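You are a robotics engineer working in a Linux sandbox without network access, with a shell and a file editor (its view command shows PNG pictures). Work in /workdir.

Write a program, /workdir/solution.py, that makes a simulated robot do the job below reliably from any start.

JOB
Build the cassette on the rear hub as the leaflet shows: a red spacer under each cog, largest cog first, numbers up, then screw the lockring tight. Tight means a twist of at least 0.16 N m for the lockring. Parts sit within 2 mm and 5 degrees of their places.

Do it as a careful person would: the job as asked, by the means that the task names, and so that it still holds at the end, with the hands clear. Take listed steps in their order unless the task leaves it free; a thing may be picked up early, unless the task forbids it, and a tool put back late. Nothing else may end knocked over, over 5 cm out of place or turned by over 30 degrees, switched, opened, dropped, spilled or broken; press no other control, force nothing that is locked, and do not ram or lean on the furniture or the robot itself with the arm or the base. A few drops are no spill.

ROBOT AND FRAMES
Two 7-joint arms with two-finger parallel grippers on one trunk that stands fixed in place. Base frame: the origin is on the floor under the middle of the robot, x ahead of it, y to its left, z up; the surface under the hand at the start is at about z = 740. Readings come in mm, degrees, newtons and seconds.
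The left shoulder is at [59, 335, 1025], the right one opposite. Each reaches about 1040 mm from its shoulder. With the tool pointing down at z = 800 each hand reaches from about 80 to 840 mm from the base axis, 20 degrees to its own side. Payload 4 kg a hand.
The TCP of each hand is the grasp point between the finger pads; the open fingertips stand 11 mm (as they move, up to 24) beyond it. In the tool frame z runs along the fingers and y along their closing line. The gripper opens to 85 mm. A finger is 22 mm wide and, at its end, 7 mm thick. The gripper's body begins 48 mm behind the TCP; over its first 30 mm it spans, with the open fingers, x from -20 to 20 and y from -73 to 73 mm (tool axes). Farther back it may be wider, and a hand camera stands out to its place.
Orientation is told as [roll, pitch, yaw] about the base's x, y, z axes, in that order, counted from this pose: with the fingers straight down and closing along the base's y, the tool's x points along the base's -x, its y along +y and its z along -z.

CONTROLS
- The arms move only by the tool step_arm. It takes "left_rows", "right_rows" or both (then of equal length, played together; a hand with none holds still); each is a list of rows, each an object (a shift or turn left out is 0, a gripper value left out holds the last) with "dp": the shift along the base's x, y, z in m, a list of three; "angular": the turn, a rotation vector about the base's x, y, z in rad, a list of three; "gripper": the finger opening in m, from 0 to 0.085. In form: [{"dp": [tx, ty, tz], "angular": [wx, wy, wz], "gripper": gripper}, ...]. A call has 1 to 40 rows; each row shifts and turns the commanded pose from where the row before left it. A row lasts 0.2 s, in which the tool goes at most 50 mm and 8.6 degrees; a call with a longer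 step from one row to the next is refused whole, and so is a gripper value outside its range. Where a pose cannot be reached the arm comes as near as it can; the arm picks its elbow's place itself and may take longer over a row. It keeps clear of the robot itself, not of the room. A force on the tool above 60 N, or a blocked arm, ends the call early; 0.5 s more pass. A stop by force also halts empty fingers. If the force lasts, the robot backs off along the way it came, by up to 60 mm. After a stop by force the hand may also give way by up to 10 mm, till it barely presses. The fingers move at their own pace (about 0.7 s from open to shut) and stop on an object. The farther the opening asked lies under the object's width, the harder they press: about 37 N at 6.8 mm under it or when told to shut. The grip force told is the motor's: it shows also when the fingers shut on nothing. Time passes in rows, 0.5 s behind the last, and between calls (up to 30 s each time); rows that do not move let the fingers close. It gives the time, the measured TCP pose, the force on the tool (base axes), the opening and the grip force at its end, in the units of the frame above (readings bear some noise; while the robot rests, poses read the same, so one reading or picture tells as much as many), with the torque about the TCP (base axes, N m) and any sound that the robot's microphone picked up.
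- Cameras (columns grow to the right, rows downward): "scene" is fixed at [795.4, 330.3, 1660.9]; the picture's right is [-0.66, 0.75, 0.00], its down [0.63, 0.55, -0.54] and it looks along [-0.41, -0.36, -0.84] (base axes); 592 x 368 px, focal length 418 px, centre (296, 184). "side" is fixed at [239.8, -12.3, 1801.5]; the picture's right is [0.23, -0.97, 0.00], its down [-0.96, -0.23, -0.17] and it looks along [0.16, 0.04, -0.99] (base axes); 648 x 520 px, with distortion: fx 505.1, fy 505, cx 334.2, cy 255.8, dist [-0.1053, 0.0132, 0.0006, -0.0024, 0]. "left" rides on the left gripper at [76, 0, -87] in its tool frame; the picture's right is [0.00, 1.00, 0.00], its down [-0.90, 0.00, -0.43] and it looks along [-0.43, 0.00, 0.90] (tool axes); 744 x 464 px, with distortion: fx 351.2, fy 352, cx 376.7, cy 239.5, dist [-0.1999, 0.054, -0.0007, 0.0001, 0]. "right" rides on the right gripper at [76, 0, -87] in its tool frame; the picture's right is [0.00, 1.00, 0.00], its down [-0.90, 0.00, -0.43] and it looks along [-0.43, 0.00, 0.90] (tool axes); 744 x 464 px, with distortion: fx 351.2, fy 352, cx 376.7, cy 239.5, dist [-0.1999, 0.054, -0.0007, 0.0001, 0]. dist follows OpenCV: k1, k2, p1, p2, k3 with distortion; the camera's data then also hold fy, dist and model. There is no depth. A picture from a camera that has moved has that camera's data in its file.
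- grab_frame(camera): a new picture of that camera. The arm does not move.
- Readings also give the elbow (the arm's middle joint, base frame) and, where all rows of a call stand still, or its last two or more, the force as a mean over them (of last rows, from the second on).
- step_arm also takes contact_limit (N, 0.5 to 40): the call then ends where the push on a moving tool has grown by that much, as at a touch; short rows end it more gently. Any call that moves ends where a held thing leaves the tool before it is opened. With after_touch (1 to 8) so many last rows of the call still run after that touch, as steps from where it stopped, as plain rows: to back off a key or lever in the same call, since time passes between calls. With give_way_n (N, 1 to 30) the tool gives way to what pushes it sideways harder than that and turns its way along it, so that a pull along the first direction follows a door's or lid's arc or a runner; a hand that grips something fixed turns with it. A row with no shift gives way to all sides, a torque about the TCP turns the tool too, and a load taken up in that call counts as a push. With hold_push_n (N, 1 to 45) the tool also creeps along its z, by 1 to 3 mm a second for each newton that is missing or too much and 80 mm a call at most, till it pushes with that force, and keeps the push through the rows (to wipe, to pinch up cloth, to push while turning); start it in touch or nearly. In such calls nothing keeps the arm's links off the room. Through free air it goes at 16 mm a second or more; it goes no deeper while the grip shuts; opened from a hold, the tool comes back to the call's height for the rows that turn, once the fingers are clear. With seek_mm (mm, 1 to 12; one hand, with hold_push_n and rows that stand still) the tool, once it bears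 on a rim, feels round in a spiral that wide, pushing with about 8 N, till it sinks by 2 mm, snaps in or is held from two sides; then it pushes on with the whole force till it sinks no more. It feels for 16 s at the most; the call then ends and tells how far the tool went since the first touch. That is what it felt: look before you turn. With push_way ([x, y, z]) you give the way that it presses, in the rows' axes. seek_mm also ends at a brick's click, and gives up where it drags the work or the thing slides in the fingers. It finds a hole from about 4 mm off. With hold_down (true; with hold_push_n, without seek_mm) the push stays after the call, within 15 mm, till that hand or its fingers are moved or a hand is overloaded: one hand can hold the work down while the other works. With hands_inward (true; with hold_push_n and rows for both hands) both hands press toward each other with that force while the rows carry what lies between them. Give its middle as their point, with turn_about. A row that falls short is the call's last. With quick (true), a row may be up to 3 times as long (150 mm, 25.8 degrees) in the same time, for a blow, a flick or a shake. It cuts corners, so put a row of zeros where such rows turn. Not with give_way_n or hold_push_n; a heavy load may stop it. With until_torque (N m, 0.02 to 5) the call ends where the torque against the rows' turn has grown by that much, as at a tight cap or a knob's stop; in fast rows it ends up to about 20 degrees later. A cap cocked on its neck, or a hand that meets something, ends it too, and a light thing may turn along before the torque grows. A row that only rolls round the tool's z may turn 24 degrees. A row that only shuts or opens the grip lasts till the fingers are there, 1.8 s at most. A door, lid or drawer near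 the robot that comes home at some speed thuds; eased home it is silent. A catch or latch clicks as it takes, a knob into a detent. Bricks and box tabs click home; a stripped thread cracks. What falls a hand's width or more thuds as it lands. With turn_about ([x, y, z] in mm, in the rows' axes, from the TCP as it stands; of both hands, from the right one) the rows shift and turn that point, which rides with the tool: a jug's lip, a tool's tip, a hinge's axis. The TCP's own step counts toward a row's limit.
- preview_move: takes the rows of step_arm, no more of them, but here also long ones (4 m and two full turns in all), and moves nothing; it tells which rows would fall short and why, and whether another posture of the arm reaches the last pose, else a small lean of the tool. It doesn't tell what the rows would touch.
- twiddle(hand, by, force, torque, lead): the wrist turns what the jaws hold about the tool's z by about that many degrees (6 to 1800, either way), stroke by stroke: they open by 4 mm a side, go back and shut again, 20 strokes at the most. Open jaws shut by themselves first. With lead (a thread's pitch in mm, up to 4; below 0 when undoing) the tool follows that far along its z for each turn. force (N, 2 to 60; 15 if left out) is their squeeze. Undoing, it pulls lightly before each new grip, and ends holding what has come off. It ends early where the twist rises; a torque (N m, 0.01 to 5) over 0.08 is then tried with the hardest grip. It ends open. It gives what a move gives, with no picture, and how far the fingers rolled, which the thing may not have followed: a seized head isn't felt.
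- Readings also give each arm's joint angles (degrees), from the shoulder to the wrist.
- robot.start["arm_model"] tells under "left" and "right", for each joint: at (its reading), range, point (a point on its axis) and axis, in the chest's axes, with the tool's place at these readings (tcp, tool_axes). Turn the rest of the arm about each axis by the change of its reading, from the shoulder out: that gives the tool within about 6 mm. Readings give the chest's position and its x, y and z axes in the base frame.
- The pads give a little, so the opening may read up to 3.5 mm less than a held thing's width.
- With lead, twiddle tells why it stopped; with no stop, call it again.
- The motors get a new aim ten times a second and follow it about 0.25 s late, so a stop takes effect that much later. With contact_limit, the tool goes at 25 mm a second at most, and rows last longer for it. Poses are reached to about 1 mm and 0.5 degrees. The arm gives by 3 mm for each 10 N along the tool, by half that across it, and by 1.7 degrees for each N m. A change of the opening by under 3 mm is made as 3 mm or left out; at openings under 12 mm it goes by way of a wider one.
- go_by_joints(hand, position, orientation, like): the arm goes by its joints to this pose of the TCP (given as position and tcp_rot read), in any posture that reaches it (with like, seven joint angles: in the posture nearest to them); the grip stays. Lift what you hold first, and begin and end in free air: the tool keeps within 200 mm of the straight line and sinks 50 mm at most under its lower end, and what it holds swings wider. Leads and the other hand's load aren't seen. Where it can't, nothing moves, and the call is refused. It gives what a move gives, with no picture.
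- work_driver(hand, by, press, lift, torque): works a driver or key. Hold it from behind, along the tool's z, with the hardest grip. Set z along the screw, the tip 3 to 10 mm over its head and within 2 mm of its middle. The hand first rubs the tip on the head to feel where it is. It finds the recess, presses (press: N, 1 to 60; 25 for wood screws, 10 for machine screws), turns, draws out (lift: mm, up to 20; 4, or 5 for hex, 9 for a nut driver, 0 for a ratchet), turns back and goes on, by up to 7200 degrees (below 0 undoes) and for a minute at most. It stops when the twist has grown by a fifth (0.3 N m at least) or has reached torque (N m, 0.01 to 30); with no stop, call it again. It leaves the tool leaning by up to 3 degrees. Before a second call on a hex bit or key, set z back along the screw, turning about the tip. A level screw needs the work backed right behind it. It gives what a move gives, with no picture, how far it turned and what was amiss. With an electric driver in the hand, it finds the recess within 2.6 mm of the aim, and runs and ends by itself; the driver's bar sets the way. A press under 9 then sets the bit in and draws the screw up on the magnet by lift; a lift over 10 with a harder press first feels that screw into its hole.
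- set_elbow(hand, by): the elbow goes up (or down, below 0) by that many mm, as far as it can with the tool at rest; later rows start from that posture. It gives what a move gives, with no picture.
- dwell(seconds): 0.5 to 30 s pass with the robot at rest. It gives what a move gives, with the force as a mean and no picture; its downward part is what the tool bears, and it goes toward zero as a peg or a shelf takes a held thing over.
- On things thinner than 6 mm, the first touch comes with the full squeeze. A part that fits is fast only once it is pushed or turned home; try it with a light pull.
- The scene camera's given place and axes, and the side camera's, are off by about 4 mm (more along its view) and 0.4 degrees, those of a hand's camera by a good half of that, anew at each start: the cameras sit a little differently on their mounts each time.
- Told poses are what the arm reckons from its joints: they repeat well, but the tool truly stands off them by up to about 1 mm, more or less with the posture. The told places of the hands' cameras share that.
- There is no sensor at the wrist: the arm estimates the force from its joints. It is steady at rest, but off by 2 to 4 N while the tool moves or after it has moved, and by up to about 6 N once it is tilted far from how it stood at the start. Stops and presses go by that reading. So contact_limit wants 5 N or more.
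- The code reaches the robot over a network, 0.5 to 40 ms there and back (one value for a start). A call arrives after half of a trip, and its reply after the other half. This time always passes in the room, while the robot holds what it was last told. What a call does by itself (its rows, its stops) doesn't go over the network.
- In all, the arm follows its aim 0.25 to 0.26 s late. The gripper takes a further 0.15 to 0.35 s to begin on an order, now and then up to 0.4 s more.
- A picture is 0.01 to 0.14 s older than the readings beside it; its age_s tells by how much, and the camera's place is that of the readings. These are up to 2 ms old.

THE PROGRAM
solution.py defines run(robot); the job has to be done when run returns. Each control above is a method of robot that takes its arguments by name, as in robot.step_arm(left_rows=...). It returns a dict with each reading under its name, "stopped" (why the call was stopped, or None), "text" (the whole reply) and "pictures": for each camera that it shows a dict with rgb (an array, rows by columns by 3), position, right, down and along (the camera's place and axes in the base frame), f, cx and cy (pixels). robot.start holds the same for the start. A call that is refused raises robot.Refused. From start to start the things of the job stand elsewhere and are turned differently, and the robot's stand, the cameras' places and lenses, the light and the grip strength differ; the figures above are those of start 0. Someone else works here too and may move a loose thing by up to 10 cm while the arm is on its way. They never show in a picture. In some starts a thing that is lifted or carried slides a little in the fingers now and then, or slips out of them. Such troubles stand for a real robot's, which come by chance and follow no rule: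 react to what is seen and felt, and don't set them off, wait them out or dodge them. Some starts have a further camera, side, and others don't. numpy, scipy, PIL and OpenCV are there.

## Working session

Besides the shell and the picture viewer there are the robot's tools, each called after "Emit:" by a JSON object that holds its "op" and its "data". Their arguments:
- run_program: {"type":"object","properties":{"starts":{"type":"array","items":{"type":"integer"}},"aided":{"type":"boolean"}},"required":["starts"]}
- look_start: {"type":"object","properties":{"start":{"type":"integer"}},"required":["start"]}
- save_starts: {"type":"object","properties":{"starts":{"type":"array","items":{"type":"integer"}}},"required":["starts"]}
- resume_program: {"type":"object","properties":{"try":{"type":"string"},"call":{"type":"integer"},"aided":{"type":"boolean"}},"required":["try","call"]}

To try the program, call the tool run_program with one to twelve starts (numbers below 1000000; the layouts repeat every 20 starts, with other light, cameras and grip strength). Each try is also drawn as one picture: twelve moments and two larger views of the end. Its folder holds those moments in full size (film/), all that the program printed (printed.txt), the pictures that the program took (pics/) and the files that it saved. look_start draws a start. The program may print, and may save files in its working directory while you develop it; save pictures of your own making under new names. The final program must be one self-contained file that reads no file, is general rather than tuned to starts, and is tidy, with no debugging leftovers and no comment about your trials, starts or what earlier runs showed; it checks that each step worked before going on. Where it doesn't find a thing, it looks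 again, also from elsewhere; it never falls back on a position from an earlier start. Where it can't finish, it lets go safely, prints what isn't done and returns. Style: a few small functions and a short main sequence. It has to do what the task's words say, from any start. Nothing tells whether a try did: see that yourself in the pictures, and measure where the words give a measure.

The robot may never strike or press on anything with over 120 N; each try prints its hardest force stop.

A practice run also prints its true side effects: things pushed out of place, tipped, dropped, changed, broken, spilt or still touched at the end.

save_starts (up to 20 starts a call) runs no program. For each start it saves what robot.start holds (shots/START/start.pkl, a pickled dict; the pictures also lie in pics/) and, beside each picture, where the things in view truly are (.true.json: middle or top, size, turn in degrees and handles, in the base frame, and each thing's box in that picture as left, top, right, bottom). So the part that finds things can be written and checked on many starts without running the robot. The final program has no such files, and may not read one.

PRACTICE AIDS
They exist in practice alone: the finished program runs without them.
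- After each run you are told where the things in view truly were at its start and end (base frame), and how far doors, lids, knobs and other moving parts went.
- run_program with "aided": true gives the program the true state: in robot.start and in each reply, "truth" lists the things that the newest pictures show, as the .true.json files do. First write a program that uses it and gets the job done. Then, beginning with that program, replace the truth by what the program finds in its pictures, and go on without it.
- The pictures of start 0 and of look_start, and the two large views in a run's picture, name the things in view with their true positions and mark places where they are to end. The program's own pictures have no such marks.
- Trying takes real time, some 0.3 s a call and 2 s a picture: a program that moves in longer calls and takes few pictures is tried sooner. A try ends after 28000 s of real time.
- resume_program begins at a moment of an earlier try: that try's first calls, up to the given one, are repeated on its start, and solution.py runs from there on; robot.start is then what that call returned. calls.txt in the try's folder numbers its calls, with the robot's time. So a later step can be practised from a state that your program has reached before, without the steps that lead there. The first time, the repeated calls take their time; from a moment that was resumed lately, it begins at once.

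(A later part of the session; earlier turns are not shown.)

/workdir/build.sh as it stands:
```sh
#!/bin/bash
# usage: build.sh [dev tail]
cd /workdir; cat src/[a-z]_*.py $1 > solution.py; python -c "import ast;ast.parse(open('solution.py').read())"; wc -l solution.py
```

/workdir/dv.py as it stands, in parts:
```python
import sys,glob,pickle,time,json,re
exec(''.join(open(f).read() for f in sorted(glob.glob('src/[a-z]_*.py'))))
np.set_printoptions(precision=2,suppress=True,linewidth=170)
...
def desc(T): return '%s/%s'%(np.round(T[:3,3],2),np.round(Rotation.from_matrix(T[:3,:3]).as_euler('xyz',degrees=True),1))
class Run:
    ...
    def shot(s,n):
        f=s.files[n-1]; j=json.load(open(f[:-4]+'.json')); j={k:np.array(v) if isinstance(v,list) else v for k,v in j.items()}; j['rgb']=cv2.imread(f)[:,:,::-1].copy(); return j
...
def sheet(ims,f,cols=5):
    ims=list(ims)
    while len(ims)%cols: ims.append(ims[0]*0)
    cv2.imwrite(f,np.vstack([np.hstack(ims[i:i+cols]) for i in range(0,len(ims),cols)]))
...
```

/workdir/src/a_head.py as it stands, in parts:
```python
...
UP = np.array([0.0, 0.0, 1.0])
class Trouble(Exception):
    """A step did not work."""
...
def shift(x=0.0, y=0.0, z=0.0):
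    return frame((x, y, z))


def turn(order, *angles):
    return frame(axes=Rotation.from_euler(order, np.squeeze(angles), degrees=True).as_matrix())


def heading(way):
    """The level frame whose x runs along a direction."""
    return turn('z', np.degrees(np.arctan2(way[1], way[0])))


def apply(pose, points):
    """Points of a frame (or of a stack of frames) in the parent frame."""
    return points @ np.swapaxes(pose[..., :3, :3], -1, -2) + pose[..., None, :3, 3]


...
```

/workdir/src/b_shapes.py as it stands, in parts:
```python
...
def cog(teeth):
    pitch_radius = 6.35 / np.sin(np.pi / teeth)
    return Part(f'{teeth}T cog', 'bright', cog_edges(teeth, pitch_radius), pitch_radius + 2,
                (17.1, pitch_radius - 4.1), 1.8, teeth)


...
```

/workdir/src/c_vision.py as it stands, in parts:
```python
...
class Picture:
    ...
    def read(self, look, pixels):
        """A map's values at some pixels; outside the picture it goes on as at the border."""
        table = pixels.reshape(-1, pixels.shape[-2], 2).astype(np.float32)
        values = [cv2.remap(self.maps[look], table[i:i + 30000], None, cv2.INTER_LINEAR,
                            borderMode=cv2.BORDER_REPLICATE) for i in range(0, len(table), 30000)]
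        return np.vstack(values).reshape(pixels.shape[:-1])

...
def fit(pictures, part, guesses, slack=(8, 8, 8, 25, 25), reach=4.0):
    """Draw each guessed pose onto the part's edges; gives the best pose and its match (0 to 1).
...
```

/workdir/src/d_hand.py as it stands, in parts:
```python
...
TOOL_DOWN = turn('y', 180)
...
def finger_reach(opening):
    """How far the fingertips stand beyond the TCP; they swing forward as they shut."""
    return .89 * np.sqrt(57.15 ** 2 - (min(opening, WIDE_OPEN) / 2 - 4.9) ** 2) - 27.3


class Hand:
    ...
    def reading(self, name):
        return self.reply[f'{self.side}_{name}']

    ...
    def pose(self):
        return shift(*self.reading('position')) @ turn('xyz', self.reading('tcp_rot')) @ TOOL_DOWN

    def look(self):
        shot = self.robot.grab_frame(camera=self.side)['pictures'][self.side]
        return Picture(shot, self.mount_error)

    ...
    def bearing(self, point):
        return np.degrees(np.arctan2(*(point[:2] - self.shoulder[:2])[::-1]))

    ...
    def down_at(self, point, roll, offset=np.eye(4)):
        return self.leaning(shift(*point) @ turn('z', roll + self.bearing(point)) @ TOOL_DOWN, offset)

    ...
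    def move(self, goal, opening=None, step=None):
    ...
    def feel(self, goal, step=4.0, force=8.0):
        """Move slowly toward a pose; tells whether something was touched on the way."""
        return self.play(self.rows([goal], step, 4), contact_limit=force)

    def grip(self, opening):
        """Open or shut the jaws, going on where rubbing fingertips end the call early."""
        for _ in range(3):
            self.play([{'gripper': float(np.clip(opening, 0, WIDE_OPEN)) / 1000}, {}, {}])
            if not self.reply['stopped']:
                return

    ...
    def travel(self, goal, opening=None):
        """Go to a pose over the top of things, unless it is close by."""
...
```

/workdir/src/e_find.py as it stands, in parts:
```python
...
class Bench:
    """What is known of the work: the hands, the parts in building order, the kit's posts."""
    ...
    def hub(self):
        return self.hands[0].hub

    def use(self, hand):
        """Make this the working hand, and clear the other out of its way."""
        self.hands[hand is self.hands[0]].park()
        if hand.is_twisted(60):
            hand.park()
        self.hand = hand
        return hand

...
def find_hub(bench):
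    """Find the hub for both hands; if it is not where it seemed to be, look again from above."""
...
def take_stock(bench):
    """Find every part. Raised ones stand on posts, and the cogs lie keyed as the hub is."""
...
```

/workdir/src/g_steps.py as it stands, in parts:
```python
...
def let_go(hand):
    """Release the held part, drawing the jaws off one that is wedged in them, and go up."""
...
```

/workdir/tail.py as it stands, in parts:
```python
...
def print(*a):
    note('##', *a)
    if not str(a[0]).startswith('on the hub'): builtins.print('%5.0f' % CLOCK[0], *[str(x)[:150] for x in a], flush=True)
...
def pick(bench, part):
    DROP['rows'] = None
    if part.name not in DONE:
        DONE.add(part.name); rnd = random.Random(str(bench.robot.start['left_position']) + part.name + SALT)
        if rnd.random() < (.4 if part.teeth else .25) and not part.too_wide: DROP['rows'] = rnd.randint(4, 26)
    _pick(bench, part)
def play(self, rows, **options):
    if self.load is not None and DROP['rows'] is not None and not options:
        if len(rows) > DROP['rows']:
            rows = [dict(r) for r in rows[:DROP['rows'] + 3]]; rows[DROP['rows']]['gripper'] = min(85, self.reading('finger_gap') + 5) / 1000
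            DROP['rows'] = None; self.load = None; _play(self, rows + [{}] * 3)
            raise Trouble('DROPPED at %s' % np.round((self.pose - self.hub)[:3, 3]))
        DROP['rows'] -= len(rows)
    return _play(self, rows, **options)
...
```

```bash
cd /workdir && cat runs/040_start40/printed.txt | cut -c1-170 | head -70; cat runs/038_start40/printed.txt | cut -c1-170 | head -30; cat runs/051_start219/log.txt | grep -v -E " (number|cap|calibration) " | sed -n 18,90p | cut -c1-170
```

```text
  at [549.3, 91.6, 746.0]/[0.0, -0.0, -18.4] 0.95
inside [549.6, 91.4, 767.4] [0.0, -0.2, 0.1] 0.0 34.8 far along as the tool got
 o6 [549.8, 91.1, 767.8] [0.2, -0.1, 0.0] 5.9 0.1 
 open [550.2, 92.4, 770.1] [0.8, 0.5, -0.4] 30.4 0.1 
   up [550.1, 91.9, 773.9] [0.6, 0.7, -0.3] 30.4 0.1 
   up [550.1, 92.0, 786.5] [-0.2, -0.5, -0.2] 30.4 0.1 
   up [550.0, 91.7, 797.9] [1.1, -0.4, -0.8] 30.4 0.3 
  at [550.6, 93.3, 746.0]/[0.0, -0.0, -18.8] 0.96
lean 30 tips 3.37313873298388 3.3731387329838634
   goal [548.96, 95.05, 762.79]
touch [549.5, 94.2, 761.0] [0.3, 0.4, 0.6] 78.5 0.3 far along as the tool got
 shut [549.8, 94.4, 763.2] [0.1, 1.2, 4.5] 71.9 36.5 
   up [548.9, 94.6, 764.3] [0.8, 1.2, -0.9] 71.9 36.7 
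   up [548.9, 94.5, 776.8] [0.5, 0.0, -0.8] 71.9 36.2 
   up [548.7, 94.2, 788.9] [0.6, 0.8, -0.3] 71.9 36.3 
  at [551.5, 93.4, 746.0]/[0.0, -0.0, -18.6] 0.93
lean 45 tips 3.37313873298388 3.3731387329838634
   goal [547.03, 97.8, 762.66]
touch [546.9, 97.3, 761.5] [-0.4, 1.4, 0.4] 78.5 0.1 far along as the tool got
 shut [546.6, 97.6, 763.4] [-0.9, 1.6, 3.7] 71.9 34.4 
   up [546.4, 98.0, 765.3] [0.5, 1.6, -1.2] 71.9 34.6 
   up [547.0, 97.3, 777.1] [-0.1, 0.8, -0.5] 71.9 41.0 
   up [547.0, 97.9, 789.3] [0.9, 1.6, 0.0] 71.9 41.6 
  at [552.7, 93.4, 746.0]/[0.0, -0.0, -18.4] 0.98
lean 15 tips 3.37313873298388 3.3731387329838634
   goal [553.63, 92.42, 761.64]
touch [553.7, 92.0, 759.6] [1.4, -0.1, 0.3] 77.9 0.5 far along as the tool got
 shut [555.8, 91.1, 765.7] [-0.5, 0.8, 8.2] 62.4 2.9 
   up [554.4, 91.7, 765.8] [0.2, -0.1, 1.7] 62.0 0.3 
   up [553.7, 92.0, 775.5] [0.8, 0.4, -1.0] 62.0 0.0 
   up [553.5, 92.4, 787.5] [0.1, 0.2, -0.7] 62.0 0.1 
  at [553.9, 92.9, 746.0]/[0.0, -0.0, -18.1] 0.98
lean 30 tips -3.3731387329838554 -3.3731387329838607
   goal [555.54, 90.56, 762.79]
touch [555.5, 90.7, 761.0] [0.6, 1.3, 0.2] 77.9 0.6 far along as the tool got
 shut [555.3, 90.6, 763.2] [-0.4, 1.7, 3.8] 72.9 38.7 
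   up [555.3, 89.9, 765.1] [1.1, 1.1, 0.0] 72.9 38.7 
   up [555.4, 90.0, 777.4] [1.0, 0.6, -0.3] 72.9 38.0 
   up [555.8, 90.5, 789.5] [1.5, 0.7, -1.8] 72.9 38.7 
  at [554.5, 92.5, 746.0]/[0.0, -0.0, -18.3] 0.98
sim 298 s, real 80 s, 9 pictures {'step_arm': 69, 'grab_frame': 10}
lean 30 [0.32, -0.38, -0.87] [0.56, -0.66, 0.5]
touch [550.8, 90.1, 761.1]/[0.0, 29.9, 130.0] [-0.1, 1.0, 0.3] 78.5 0.2
 shut [551.1, 90.1, 763.1]/[0.0, 30.0, 130.0] [-0.3, 1.7, 4.1] 72.9 37.1
  (left)
   up [550.5, 90.0, 775.7]/[0.0, 29.9, 130.0] [1.5, 1.7, -0.8] 62.4 0.1
   cog [548.9, 93.2, 756.7]/[-17.2, 14.2, -15.2] 0.26
lean 45 [0.48, -0.52, -0.71] [0.48, -0.52, 0.71]
touch [547.4, 95.3, 762.8]/[0.5, 45.0, 133.4] [0.4, 1.1, 1.5] 78.5 0.3
  (left)
 shut [547.3, 95.1, 766.7]/[0.5, 45.5, 133.3] [0.7, 0.6, 0.5] 62.4 0.0
   up [547.3, 95.2, 781.6]/[0.5, 45.5, 133.3] [1.5, 0.8, -0.4] 62.4 0.1
   cog [549.4, 94.9, 743.7]/[-16.7, -2.1, -17.1] 0.22
lean 60 [0.57, -0.65, -0.5] [0.33, -0.38, 0.87]
Traceback (most recent call last):
  File "solution.py", line 997, in run
    _run(Spy(robot)); builtins.print('sim %.0f s, real %.0f s, %d pictures' % (CLOCK[0], time.time() - T0, NPIC[0]), {k: round(v) for k, v in SPENT.items()})
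    ~~~~^^^^^^^^^^^^
  File "solution.py", line 1024, in _run
    h.travel(shift(z=30)@tool,78); h.grip(78); h.feel(shift(z=-6)@tool,2,5); p('touch'); shut(62); p(' shut'); lift(); shut(85); h.move(shift(z=30)@h.pose)
    ~~~~~~~~^^^^^^^^^^^^^^^^^^^^^
  File "solution.py", line 378, in travel
    self.move(backed_to(goal, self.hub[2, 3] + 45), opening)
    ~~~~~~~~~^^^^^^^^^^^^^^^^^^^^^^^^^^^^^^^^^^^^^^^^^^^^^^^
  File "solution.py", line 358, in move
    raise Trouble(f'the {self.side} hand fell short of its goal')
<run_path>.Trouble: the left hand fell short of its goal
   63 p13 stock [525.4, 49.6, 894.9]/[0.0, 0.0, -0.0] 8
   63 p13 plan spacer 1 across left [442.0, 49.5, 768.5]/[-0.1, -0.0, 0.0] cost 4.22 room 1.54
   84 p15 examine spacer 1 [441.9, 49.5, 759.4]/[0.0, 0.0, 0.2] 0.99 [0.9565982818603516, 1.0]
   84 p15 plan spacer 1 across left [441.9, 49.5, 771.3]/[0.0, 0.0, 0.2] cost 4.15 room 1.62
   91 p15 picked [442.0, 49.5, 772.0]/[0.4, 0.2, 0.3] 41.3 [0.1, -1.6, 0.3]
   98 p16 load [-0.4, -0.6, 5.6]/[-2.6, 0.8, -0.6] 0.94
  100 p17 load [0.6, 0.1, -0.2]/[-0.5, 0.2, 1.5] 0.93
  102 p17 aim [-0.2, -1.2, -1.4]/[0.1, 0.0, 0.3]
  105 p17 depth 7.63 [0.2, -0.9, 0.2] tips 14.51
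  108 p17 down 27.63 [-0.9, 0.0, -31.0]/[-0.4, -0.2, -0.2]
  113 p18 seated [-0.3, 0.1, 0.5]/[0.1, -1.9, -0.0] 0.58
  113 p18 ## on the hub: spacer 1
  113 p18 plan 21T cog wedged left [587.0, 243.9, 766.1]/[0.1, -0.3, 25.7] cost 3.03 room 12.03
  118 p20 examine 21T cog [569.8, 235.5, 763.5]/[-0.0, 0.0, -0.0] 1.0 [1.0, 0.9944489598274231]
  118 p20 plan 21T cog wedged left [587.8, 244.2, 765.1]/[0.0, 0.0, 25.7] cost 2.99 room 11.15
  128 p20 picked [587.5, 244.5, 766.9]/[0.1, 0.3, 25.9] 86.4 [1.3, 1.7, 1.8]
  137 p21 load [-1.0, -0.5, 0.1]/[0.3, 0.3, 0.3] 0.86
  140 p21 aim [0.2, 1.0, -2.7]/[-0.2, 0.1, -0.1]
  142 p21 depth 5.28 [3.7, 0.8, 2.3] tips 24.58
  146 p21 down 32.58 [3.2, 0.5, -36.8]/[-0.1, -0.5, 0.5]
  153 p22 seated None 0.21
  159 p22 pressed 2.02 [0.8, -0.3, 2.4]
  163 p23 seated None 0.21
  190 p26 found 21T cog [622.5, 55.4, 753.6]/[-1.5, -6.8, -0.4] 0.9
  195 p26 plan 21T cog pinched right [600.6, 32.0, 774.3]/[3.9, 23.9, -41.6] cost 16.17 room 5.0
  201 p28 examine 21T cog [623.3, 55.4, 753.1]/[-2.2, -7.4, -0.3] 0.94 [0.9995068907737732, 0.8709074854850769]
  201 p28 plan 21T cog pinched right [601.2, 32.3, 773.8]/[3.7, 23.0, -41.7] cost 15.74 room 4.45
  208 p28 picked [601.5, 32.6, 773.9]/[3.5, 22.8, -41.6] 25.9 [-1.0, 0.0, 3.6]
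  209 p28 ## 21T cog: it slipped out of the fingers
  213 p29 seated None 0.17
  218 p30 found 21T cog [628.4, 55.4, 752.4]/[-5.8, -5.8, -8.9] 0.71
  222 p30 plan 21T cog pinched right [603.8, 37.2, 775.2]/[0.4, -21.8, 127.8] cost 18.45 room 1.5
  232 p32 examine 21T cog [628.3, 54.7, 752.3]/[-1.5, -7.4, -8.5] 0.95 [0.9947856664657593, 0.9058837294578552]
  232 p32 plan 21T cog pinched right [603.1, 34.6, 772.7]/[-4.3, -23.5, 130.5] cost 16.86 room 1.94
  239 p32 picked [603.1, 34.5, 773.7]/[-4.7, -23.5, 131.1] 26.4 [-2.1, 1.4, 2.9]
  240 p32 ## 21T cog: it slipped out of the fingers
  249 p33 seated None 0.19
  255 p34 found 21T cog [632.6, 56.9, 753.0]/[-2.5, -6.7, -11.6] 0.73
  260 p34 plan 21T cog pinched right [606.6, 38.5, 774.2]/[3.0, 23.4, -53.2] cost 19.39 room 0.48
  267 p36 examine 21T cog [633.3, 56.7, 753.1]/[-2.6, -7.0, -11.5] 0.92 [0.977754533290863, 0.8583929538726807]
  267 p36 plan 21T cog pinched right [607.2, 38.5, 774.1]/[3.1, 23.0, -53.2] cost 19.4 room 0.04
  273 p36 picked [607.2, 38.7, 774.6]/[3.3, 22.9, -53.3] 16.3 [0.7, -0.6, 1.8]
  275 p36 ## 21T cog: the grasp missed
  280 p37 seated None 0.13
  293 p39 found 21T cog [628.3, 50.8, 756.6]/[-0.4, -5.0, 3.4] 0.72
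  297 p39 plan 21T cog pinched left [602.7, 70.6, 776.8]/[-4.7, 27.1, 52.5] cost 16.05 room 3.1
  304 p41 examine 21T cog [630.1, 52.1, 751.6]/[-1.2, -7.5, 3.3] 0.96 [1.0, 0.910603940486908]
  304 p41 plan 21T cog pinched left [610.6, 78.2, 772.7]/[-5.7, 24.4, 34.9] cost 22.17 room 1.12
  316 p41 picked [611.6, 77.6, 771.7]/[-5.8, 24.4, 34.9] 28.1 [-1.0, -0.7, 0.9]
  320 p42 load [1.4, -0.5, 2.9]/[0.0, -0.3, 1.2] 0.5
  324 p42 meeting [470.0, 0.0, 1060.0]/[-90.0, 0.0, 165.6] [483.0, -41.2, 1121.4]/[95.0, -8.4, 165.5] [473.9, -21.4, 1090.7]/[-89.9, 33.1, -164.1]
  336 p42 taken [484.0, -42.3, 1121.8]/[95.3, -8.4, 165.4] [470.0, 0.1, 1059.5]/[-90.0, 0.0, 165.8] 28.1 [-4.0, -1.9, 0.9]
  352 p43 load [-1.1, 0.4, 5.1]/[-5.3, -4.0, -1.6] 0.44
  352 p43 ## 21T cog: it is not seen in the fingers
  378 p44 seated None 0.11
  396 p47 found 21T cog [680.4, 92.6, 756.9]/[10.4, 15.1, -5.4] 0.8
  401 p47 plan 21T cog pinched right [674.9, 59.4, 774.8]/[7.9, -13.3, -18.3] cost 14.18 room 5.72
  407 p49 examine 21T cog [679.8, 92.7, 755.8]/[14.2, 11.2, 11.7] 0.71 [0.5622826218605042, 0.858894407749176]
  407 p49 plan 21T cog pinched right [674.1, 59.6, 773.7]/[7.9, -13.5, -18.4] cost 14.13 room 5.8
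  414 p49 picked [674.2, 59.5, 774.2]/[8.1, -13.3, -18.5] 26.4 [-0.8, 0.4, 1.3]
  415 p49 ## 21T cog: it slipped out of the fingers
  418 p50 seated None 0.12
  469 p57 found 21T cog [681.4, 102.0, 758.3]/[11.1, 16.5, -7.5] 0.79
  469 p57 plan 21T cog pinched left [661.7, 79.5, 782.0]/[3.3, 10.5, 129.2] cost 15.38 room 4.14
  479 p59 examine 21T cog [681.1, 101.1, 759.8]/[10.6, 16.9, -7.4] 0.84 [0.8505828380584717, 0.8308393955230713]
  479 p59 plan 21T cog pinched left [661.7, 78.8, 783.9]/[4.0, 10.5, 129.5] cost 14.83 room 6.13
  486 p59 picked [661.8, 78.4, 784.4]/[4.0, 10.5, 129.7] 17.3 [-0.4, -0.9, 0.7]
  488 p59 ## 21T cog: the grasp missed
  494 p60 seated None 0.14
  542 p67 found 21T cog [681.7, 101.9, 757.9]/[15.2, 12.1, 9.8] 0.79
  542 p67 plan 21T cog pinched left [675.3, 68.7, 775.5]/[-8.2, 12.2, 159.5] cost 15.48 room 4.81
  552 p69 examine 21T cog [680.8, 101.3, 757.2]/[14.8, 11.2, 9.4] 0.84 [0.8438708186149597, 0.8347789645195007]
  552 p69 plan 21T cog pinched left [689.2, 126.4, 784.7]/[-10.8, 14.4, 166.7] cost 15.58 room 7.37
```

```bash
cd /workdir && cat > st2.py <<'E'
import glob,re,json,sys
import numpy as np
for d in sorted(sum((glob.glob('runs/'+g) for g in sys.argv[1:]),[])):
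    try: L=open(d+'/log.txt').read().split('\n')
    except: continue
    part=None; first=False; out=[]; n=0
    for l in L:
        m=re.match(r'\s*(\d+) p\d+ examine (.*?) \[',l)
        if m: part=m.group(2)
        if ' picked ' in l: first=True; n+=1
        m=re.match(r'\s*(\d+) p\d+ load (\[.*?\])/(\[.*?\]) (\S+)',l)
        if m and first:
            first=False; p=json.loads(m.group(2)); r=json.loads(m.group(3))
            if np.linalg.norm(p)>2.6 or max(map(abs,r[:2]))>6: out.append('%s %s %s'%(part,p,r))
        if 'slipped out' in l: out.append('%s SLIP'%part)
    print(d[5:],n,'|',' ; '.join(out))
E
python st2.py '039*' '041*' '042*' '048*' '049*' '051*' '054*' | cut -c1-420
```

```text
039_start101 21 | 16T cog [2.6, -1.2, -1.0] [-1.6, -1.0, -0.2] ; spacer 8 SLIP ; lockring SLIP
039_start102 0 | 
039_start113 0 | 
039_start114 1 | spacer 1 SLIP
041_start113 18 | lockring [1.4, -0.4, -2.9] [-6.1, -1.6, -1.9]
042_start121 17 | spacer 1 [-1.2, 0.2, 2.3] [0.3, 0.3, 0.1] ; 19T cog [-0.0, 0.6, -3.9] [4.0, -7.9, -0.5] ; spacer 5 [-0.3, 0.0, 4.8] [0.3, 0.0, 0.1] ; spacer 8 [-0.1, -1.3, 2.3] [-0.2, 0.2, -0.1]
042_start122 17 | lockring [-0.7, 1.5, -2.6] [1.2, 0.8, 0.1]
042_start131 20 | spacer 1 [-0.7, -0.0, 5.4] [-0.3, 1.1, -0.1] ; spacer 7 [-0.0, -0.1, -0.8] [9.6, 2.8, -1.7] ; spacer 7 SLIP
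042_start134 18 | lockring [0.5, 2.2, -0.1] [9.3, 2.9, -0.9] ; lockring [0.6, -0.3, 1.4] [8.0, 3.6, 0.3]
048_start0 18 | spacer 8 SLIP
048_start151 17 | 
048_start60 17 | 
049_start202 3 | 
049_start203 17 | lockring [0.1, -2.6, -2.1] [-1.8, 0.1, -0.0]
049_start204 17 | 
049_start206 4 | 
049_start207 17 | 
049_start208 3 | spacer 2 [0.1, -2.8, 1.9] [0.4, -1.0, -0.0]
049_start210 17 | 
049_start213 17 | lockring [0.3, 0.4, 2.9] [-0.0, -0.3, 0.0]
049_start216 18 | spacer 4 [-1.2, 0.0, 9.9] [-1.2, -0.7, 0.3]
049_start217 17 | 
051_start202 17 | 
051_start205 17 | spacer 1 [-2.3, -0.0, 2.4] [0.0, 0.0, 0.0]
051_start206 17 | 
051_start208 18 | 16T cog [1.9, -1.1, 2.0] [-6.3, 0.4, -0.1] ; spacer 8 [-1.2, -0.7, 5.7] [1.1, 0.8, -0.1]
051_start211 19 | spacer 2 [2.5, 2.4, 5.8] [-1.1, 1.6, -0.2]
051_start212 17 | 19T cog [0.8, 0.3, -4.1] [-2.1, 13.0, -0.3] ; 16T cog [0.3, 1.0, -2.5] [-4.0, -7.4, 0.4] ; 13T cog [-0.3, 1.3, 2.7] [4.1, -4.2, 0.5]
051_start214 17 | spacer 7 [-0.5, -0.1, 3.1] [1.3, 3.8, -0.2]
051_start218 17 | 
051_start219 25 | spacer 1 [-0.4, -0.6, 5.6] [-2.6, 0.8, -0.6] ; 21T cog SLIP ; 21T cog SLIP ; 21T cog [1.4, -0.5, 2.9] [0.0, -0.3, 1.2] ; 21T cog SLIP ; spacer 2 [0.1, -0.2, 3.8] [0.0, 1.2, -0.3] ; spacer 4 [-1.2, -0.1, 4.0] [-0.1, 2.8, 0.1] ; spacer 4 [-1.5, -0.1, 2.3] [0.1, 1.4, -0.2]
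051_start221 17 | spacer 2 [1.4, -0.3, -1.8] [12.4, 28.9, 3.4]
054_start300 28 | 12T cog SLIP ; 12T cog SLIP ; 12T cog SLIP
054_start302 16 | 
054_start304 6 | 
054_start307 3 | 
054_start308 5 | 
054_start310 26 | spacer 3 [-0.5, 0.5, 3.2] [-1.1, -0.2, -0.2] ; 16T cog [2.2, -0.4, -1.6] [0.4, -0.6, -0.1] ; 14T cog SLIP
054_start311 20 | spacer 3 [0.6, 0.1, -0.4] [8.9, 20.6, 1.8]
054_start316 29 | 16T cog SLIP ; 13T cog SLIP ; 13T cog SLIP ; 13T cog SLIP ; 13T cog SLIP
```

View /workdir/start0/pics/000_side.png

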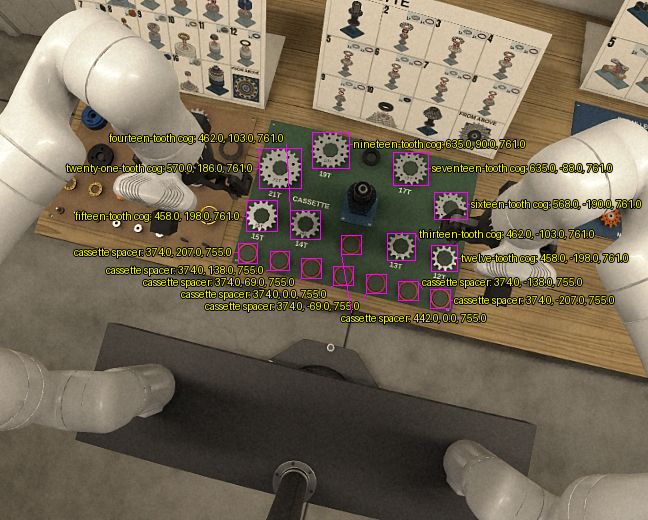

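```bash
cd /workdir && nproc && python - <<'E'
exec(open('dv.py').read())
R=Run('054_start316')
print(len(R.files))
ims=[cv2.resize((255*(R.shot(n)['rgb']/255)**.7).astype(np.uint8)[:,:,::-1],None,fx=1,fy=1) for n in (100,109,113,138)]
sheet(ims,'v/a.png',2)
E
```

```text
2
150
```

View /workdir/v/a.png

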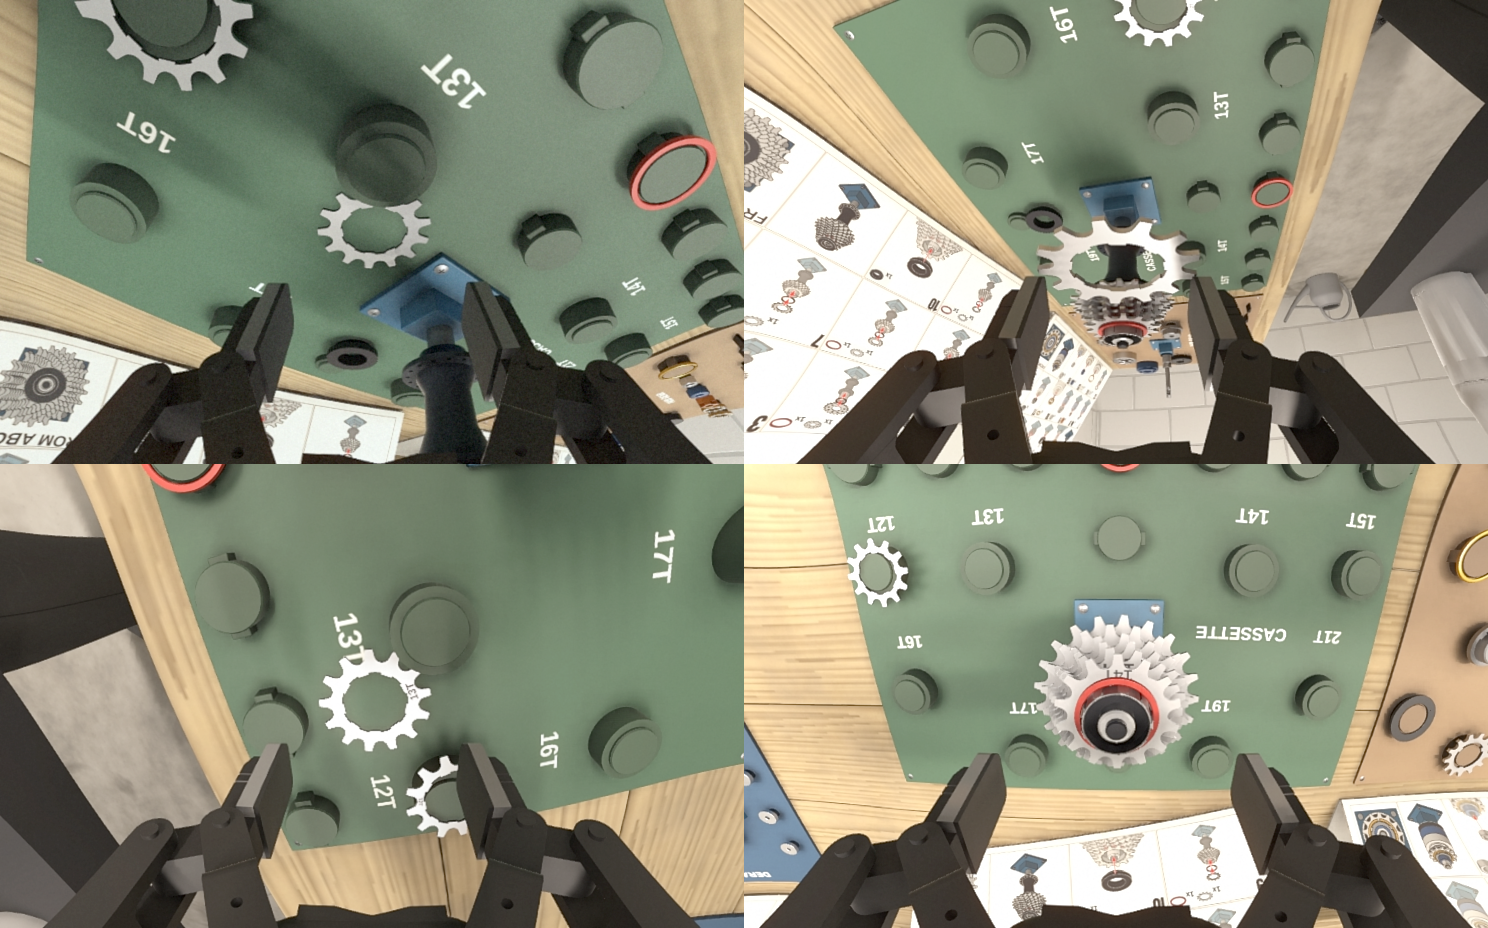

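```bash
cd /workdir && cat > x6.py <<'E'

import random
def truth_of(part):
    names = {12: 'twelve', 13: 'thirteen', 14: 'fourteen', 15: 'fifteen', 16: 'sixteen', 17: 'seventeen', 19: 'nineteen', 21: 'twenty-one'}
    return next((t for t in TRUTH if t['name'].startswith(names[part.teeth])), None)
def relocate(hand, part, roll):
    for h in (90, 200, 330):
        hand.travel(hand.down_at(part.pose[:3, 3] + UP * (h + 60), roll, shift(-20)), 85); pic = hand.look(); t = truth_of(part)
        if t: break
    else: raise Trouble('lost')
    c = np.array(t['centre']) + [0, 0, .9]
    if h > 90 or np.linalg.norm(c[:2] - part.pose[:2, 3]) > 15:
        part.pose = shift(*c); return relocate(hand, part, roll)
    part.pose, m = fit([pic], part, [shift(c[0], c[1], 745.8) @ s for s in part.spins], (8, 8, .3, .01, .01)); return t
def flat_tool(part, where, lean, u, yaw):
    n, odd = part.teeth, part.teeth % 2
    R = part.radius if where == 'tips' else part.radius - 5.9
    best = None
    for k in range(2 * n):
        f = part.pose @ turn('z', k * 180 / n + ((180 - 90 * odd) / n if where == 'tips' else 90 * odd / n))
        d = abs((np.degrees(np.arctan2(f[1, 0], f[0, 0])) - yaw + 180) % 360 - 180)
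        if not odd and k % 2: continue
        if best is None or d < best[0]: best = d, f
    f = best[1]
    ang = (np.arange(n) + .5 * (where == 'tips')) * 2 * np.pi / n
    pts = apply(np.linalg.inv(f) @ part.pose, np.column_stack([R * np.sin(ang), -R * np.cos(ang), 0 * ang]))
    a, b = pts[np.argmax(pts[:, 1])], pts[np.argmin(pts[:, 1])]
    w = a[1] - b[1] + (0 if where == 'tips' else 0)
    tool = f @ shift((a[0] + b[0]) / 2 + u, 0, -1.8) @ turn('y', lean) @ TOOL_DOWN @ shift(11 * np.sign(lean), 0, -finger_reach(w))
    return tool, w, a[0] - b[0]
def trial(bench, hand, part, home, yaw, where, lean, u, force, squeeze):
    t = relocate(hand, part, (yaw - hand.bearing(home)) % 360)
    if t['centre'][2] > 746.5 or 2 < t['tilt'] < 178: raise Trouble('not flat %s' % t)
    tool, w, skew = flat_tool(part, where, lean, u, yaw)
    open_w = min(85, 2 * part.radius + 5 if where == 'tips' else w + 5)
    sink = (finger_reach(w) - finger_reach(open_w))
    hand.travel(tool @ shift(z=-35), open_w); hand.feel(shift(z=5) @ tool)
    hand.feel(shift(z=-10) @ tool, 1.5, force); f0 = hand.reading('contact_force')[2]; e0 = (hand.pose - tool)[2, 3]
    hand.grip(w - squeeze); gap, gf, f1 = hand.reading('finger_gap'), hand.reading('grip_force'), hand.reading('contact_force')[2]
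    err = (np.linalg.inv(heading(tool[:, 0])) @ (hand.pose - tool))[:3, 3]
    out = '%s %d u%.1f F%d s%d: touch %.1f/%.0fN shut gap%+.1f %.0fN fz %.0f err %s' % (where, lean, u, force, squeeze, e0, f0, gap - w, gf, f1, np.round(err, 1).tolist())
    stage = 'miss'
    if gf > 8:
        hand.load = np.linalg.inv(hand.pose) @ part.pose; low = hand.pose
        try:
            stage = 'lift'; hand.move(shift(z=8) @ hand.pose, step=2)
            stage = 'rise'; hand.move(shift(z=25) @ low, step=6)
            stage = 'shake'; hand.play([{'dp': [0, 0, .025]}, {}, {'dp': [0, 0, -.025]}, {}] * 2)
            stage = 'gone'
            if hand.reading('grip_force') > 8:
                hand.look(); t = truth_of(part); stage = 'HELD tilt %s' % t['tilt']
            goal = shift(*(home - part.pose[:3, 3])[:2]) @ low
            hand.move(shift(z=22) @ goal); hand.feel(shift(z=1) @ goal, 3, 6); part.pose = shift(*home)
        except Trouble as e: pass
    hand.load = None; hand.grip(open_w + 4); hand.move(shift(z=15) @ hand.pose)
    builtins.print(out, stage, flush=True)
def _run(robot):
    bench = Bench(robot); find_hub(bench); take_stock(bench)
    key = int(abs(robot.start['left_position'][0] * 10)) + int(abs(robot.start['right_position'][1] * 10))
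    part = next(p for p in bench.loose if p.teeth == TEETH[(round((bench.hub[0, 3] - 525) / 50), round(bench.hub[1, 3] / 50))])
    builtins.print(part.name)
    side = np.sign((part.pose - bench.hub)[1, 3]); pick(bench, part); hand = bench.hand
    home = np.r_[bench.hub[:2, 3] + [25, 115 * side], 745.8]
    goal = shift(*(home - part.pose[:3, 3])) @ part.tried[-1]
    hand.travel(shift(z=30) @ goal); hand.feel(goal, 2); let_go(hand); part.pose = shift(*home)
    hand = bench.use(bench.hands[0 if side > 0 else 1]); yaw = 70 * side
    todo = VARIANTS * ROUNDS; random.Random(key).shuffle(todo)
    for v in todo:
        try: trial(bench, hand, part, home, yaw, *v)
        except Trouble as e:
            builtins.print('end', e)
            if 'not flat' in str(e) or 'lost' in str(e): break
            hand.load = None
TEETH = {(0, 0): 12, (1, 1): 13, (-1, -1): 16, (-2, -1): 17, (2, 1): 14, (-2, 1): 15}
ROUNDS = 2
VARIANTS = [(w, l, u, 8, 11) for w, l, us in (('tips', 30, (-.5, 1, 2.5)), ('tips', 45, (-1, 0, 1)), ('gullets', 30, (0, 1.5)), ('gullets', 45, (0,))) for u in us]
E
cat dev.py x6.py > tail.py; ./build.sh tail.py
python - <<'E'
exec(open('/workdir/dv.py').read().replace("glob.glob('src","glob.glob('/workdir/src"))
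exec(open('/workdir/x6.py').read())
for n in (12,13):
  for where in ('tips','gullets'):
    p=cog(n); p.pose=shift(0,0,1.8); t,w,s=flat_tool(p,where,30,0,70); print(n,where,desc(t),w,s, apply(t,np.array([[-11,w/2,finger_reach(w)],[11,w/2,finger_reach(w)],[76,0,-87]])))
E
```

```text
1208 solution.py
12 tips [ 0.09  0.35 22.63]/[-180.  -30. -105.] 53.06903197548468 -4.724882746105284e-15 [[-25.63   6.87   0.  ]
 [-30.56 -11.54  11.  ]
 [ -5.68 -21.21 135.97]]
12 gullets [ 0.64  1.1  24.2 ]/[-180.  -30. -120.] 41.269031975484666 5.316406609582124e-15 [[-17.87  10.32   0.  ]
 [-27.4   -6.18  11.  ]
 [-10.52 -18.23 137.55]]
13 tips [-0.82 -3.32 22.04]/[-180.   -30.  -103.8] 56.651894793440306 1.7319479184152442e-14 [[-28.33   3.44   0.  ]
 [-32.89 -15.06  11.  ]
 [ -6.16 -24.99 135.38]]
13 gullets [ 0.9   3.64 23.77]/[-180.   -30.  -103.8] 44.93793007908326 8.43769498715119e-15 [[-21.16   8.03   0.  ]
 [-25.72 -10.47  11.  ]
 [ -4.44 -18.03 137.12]]
```

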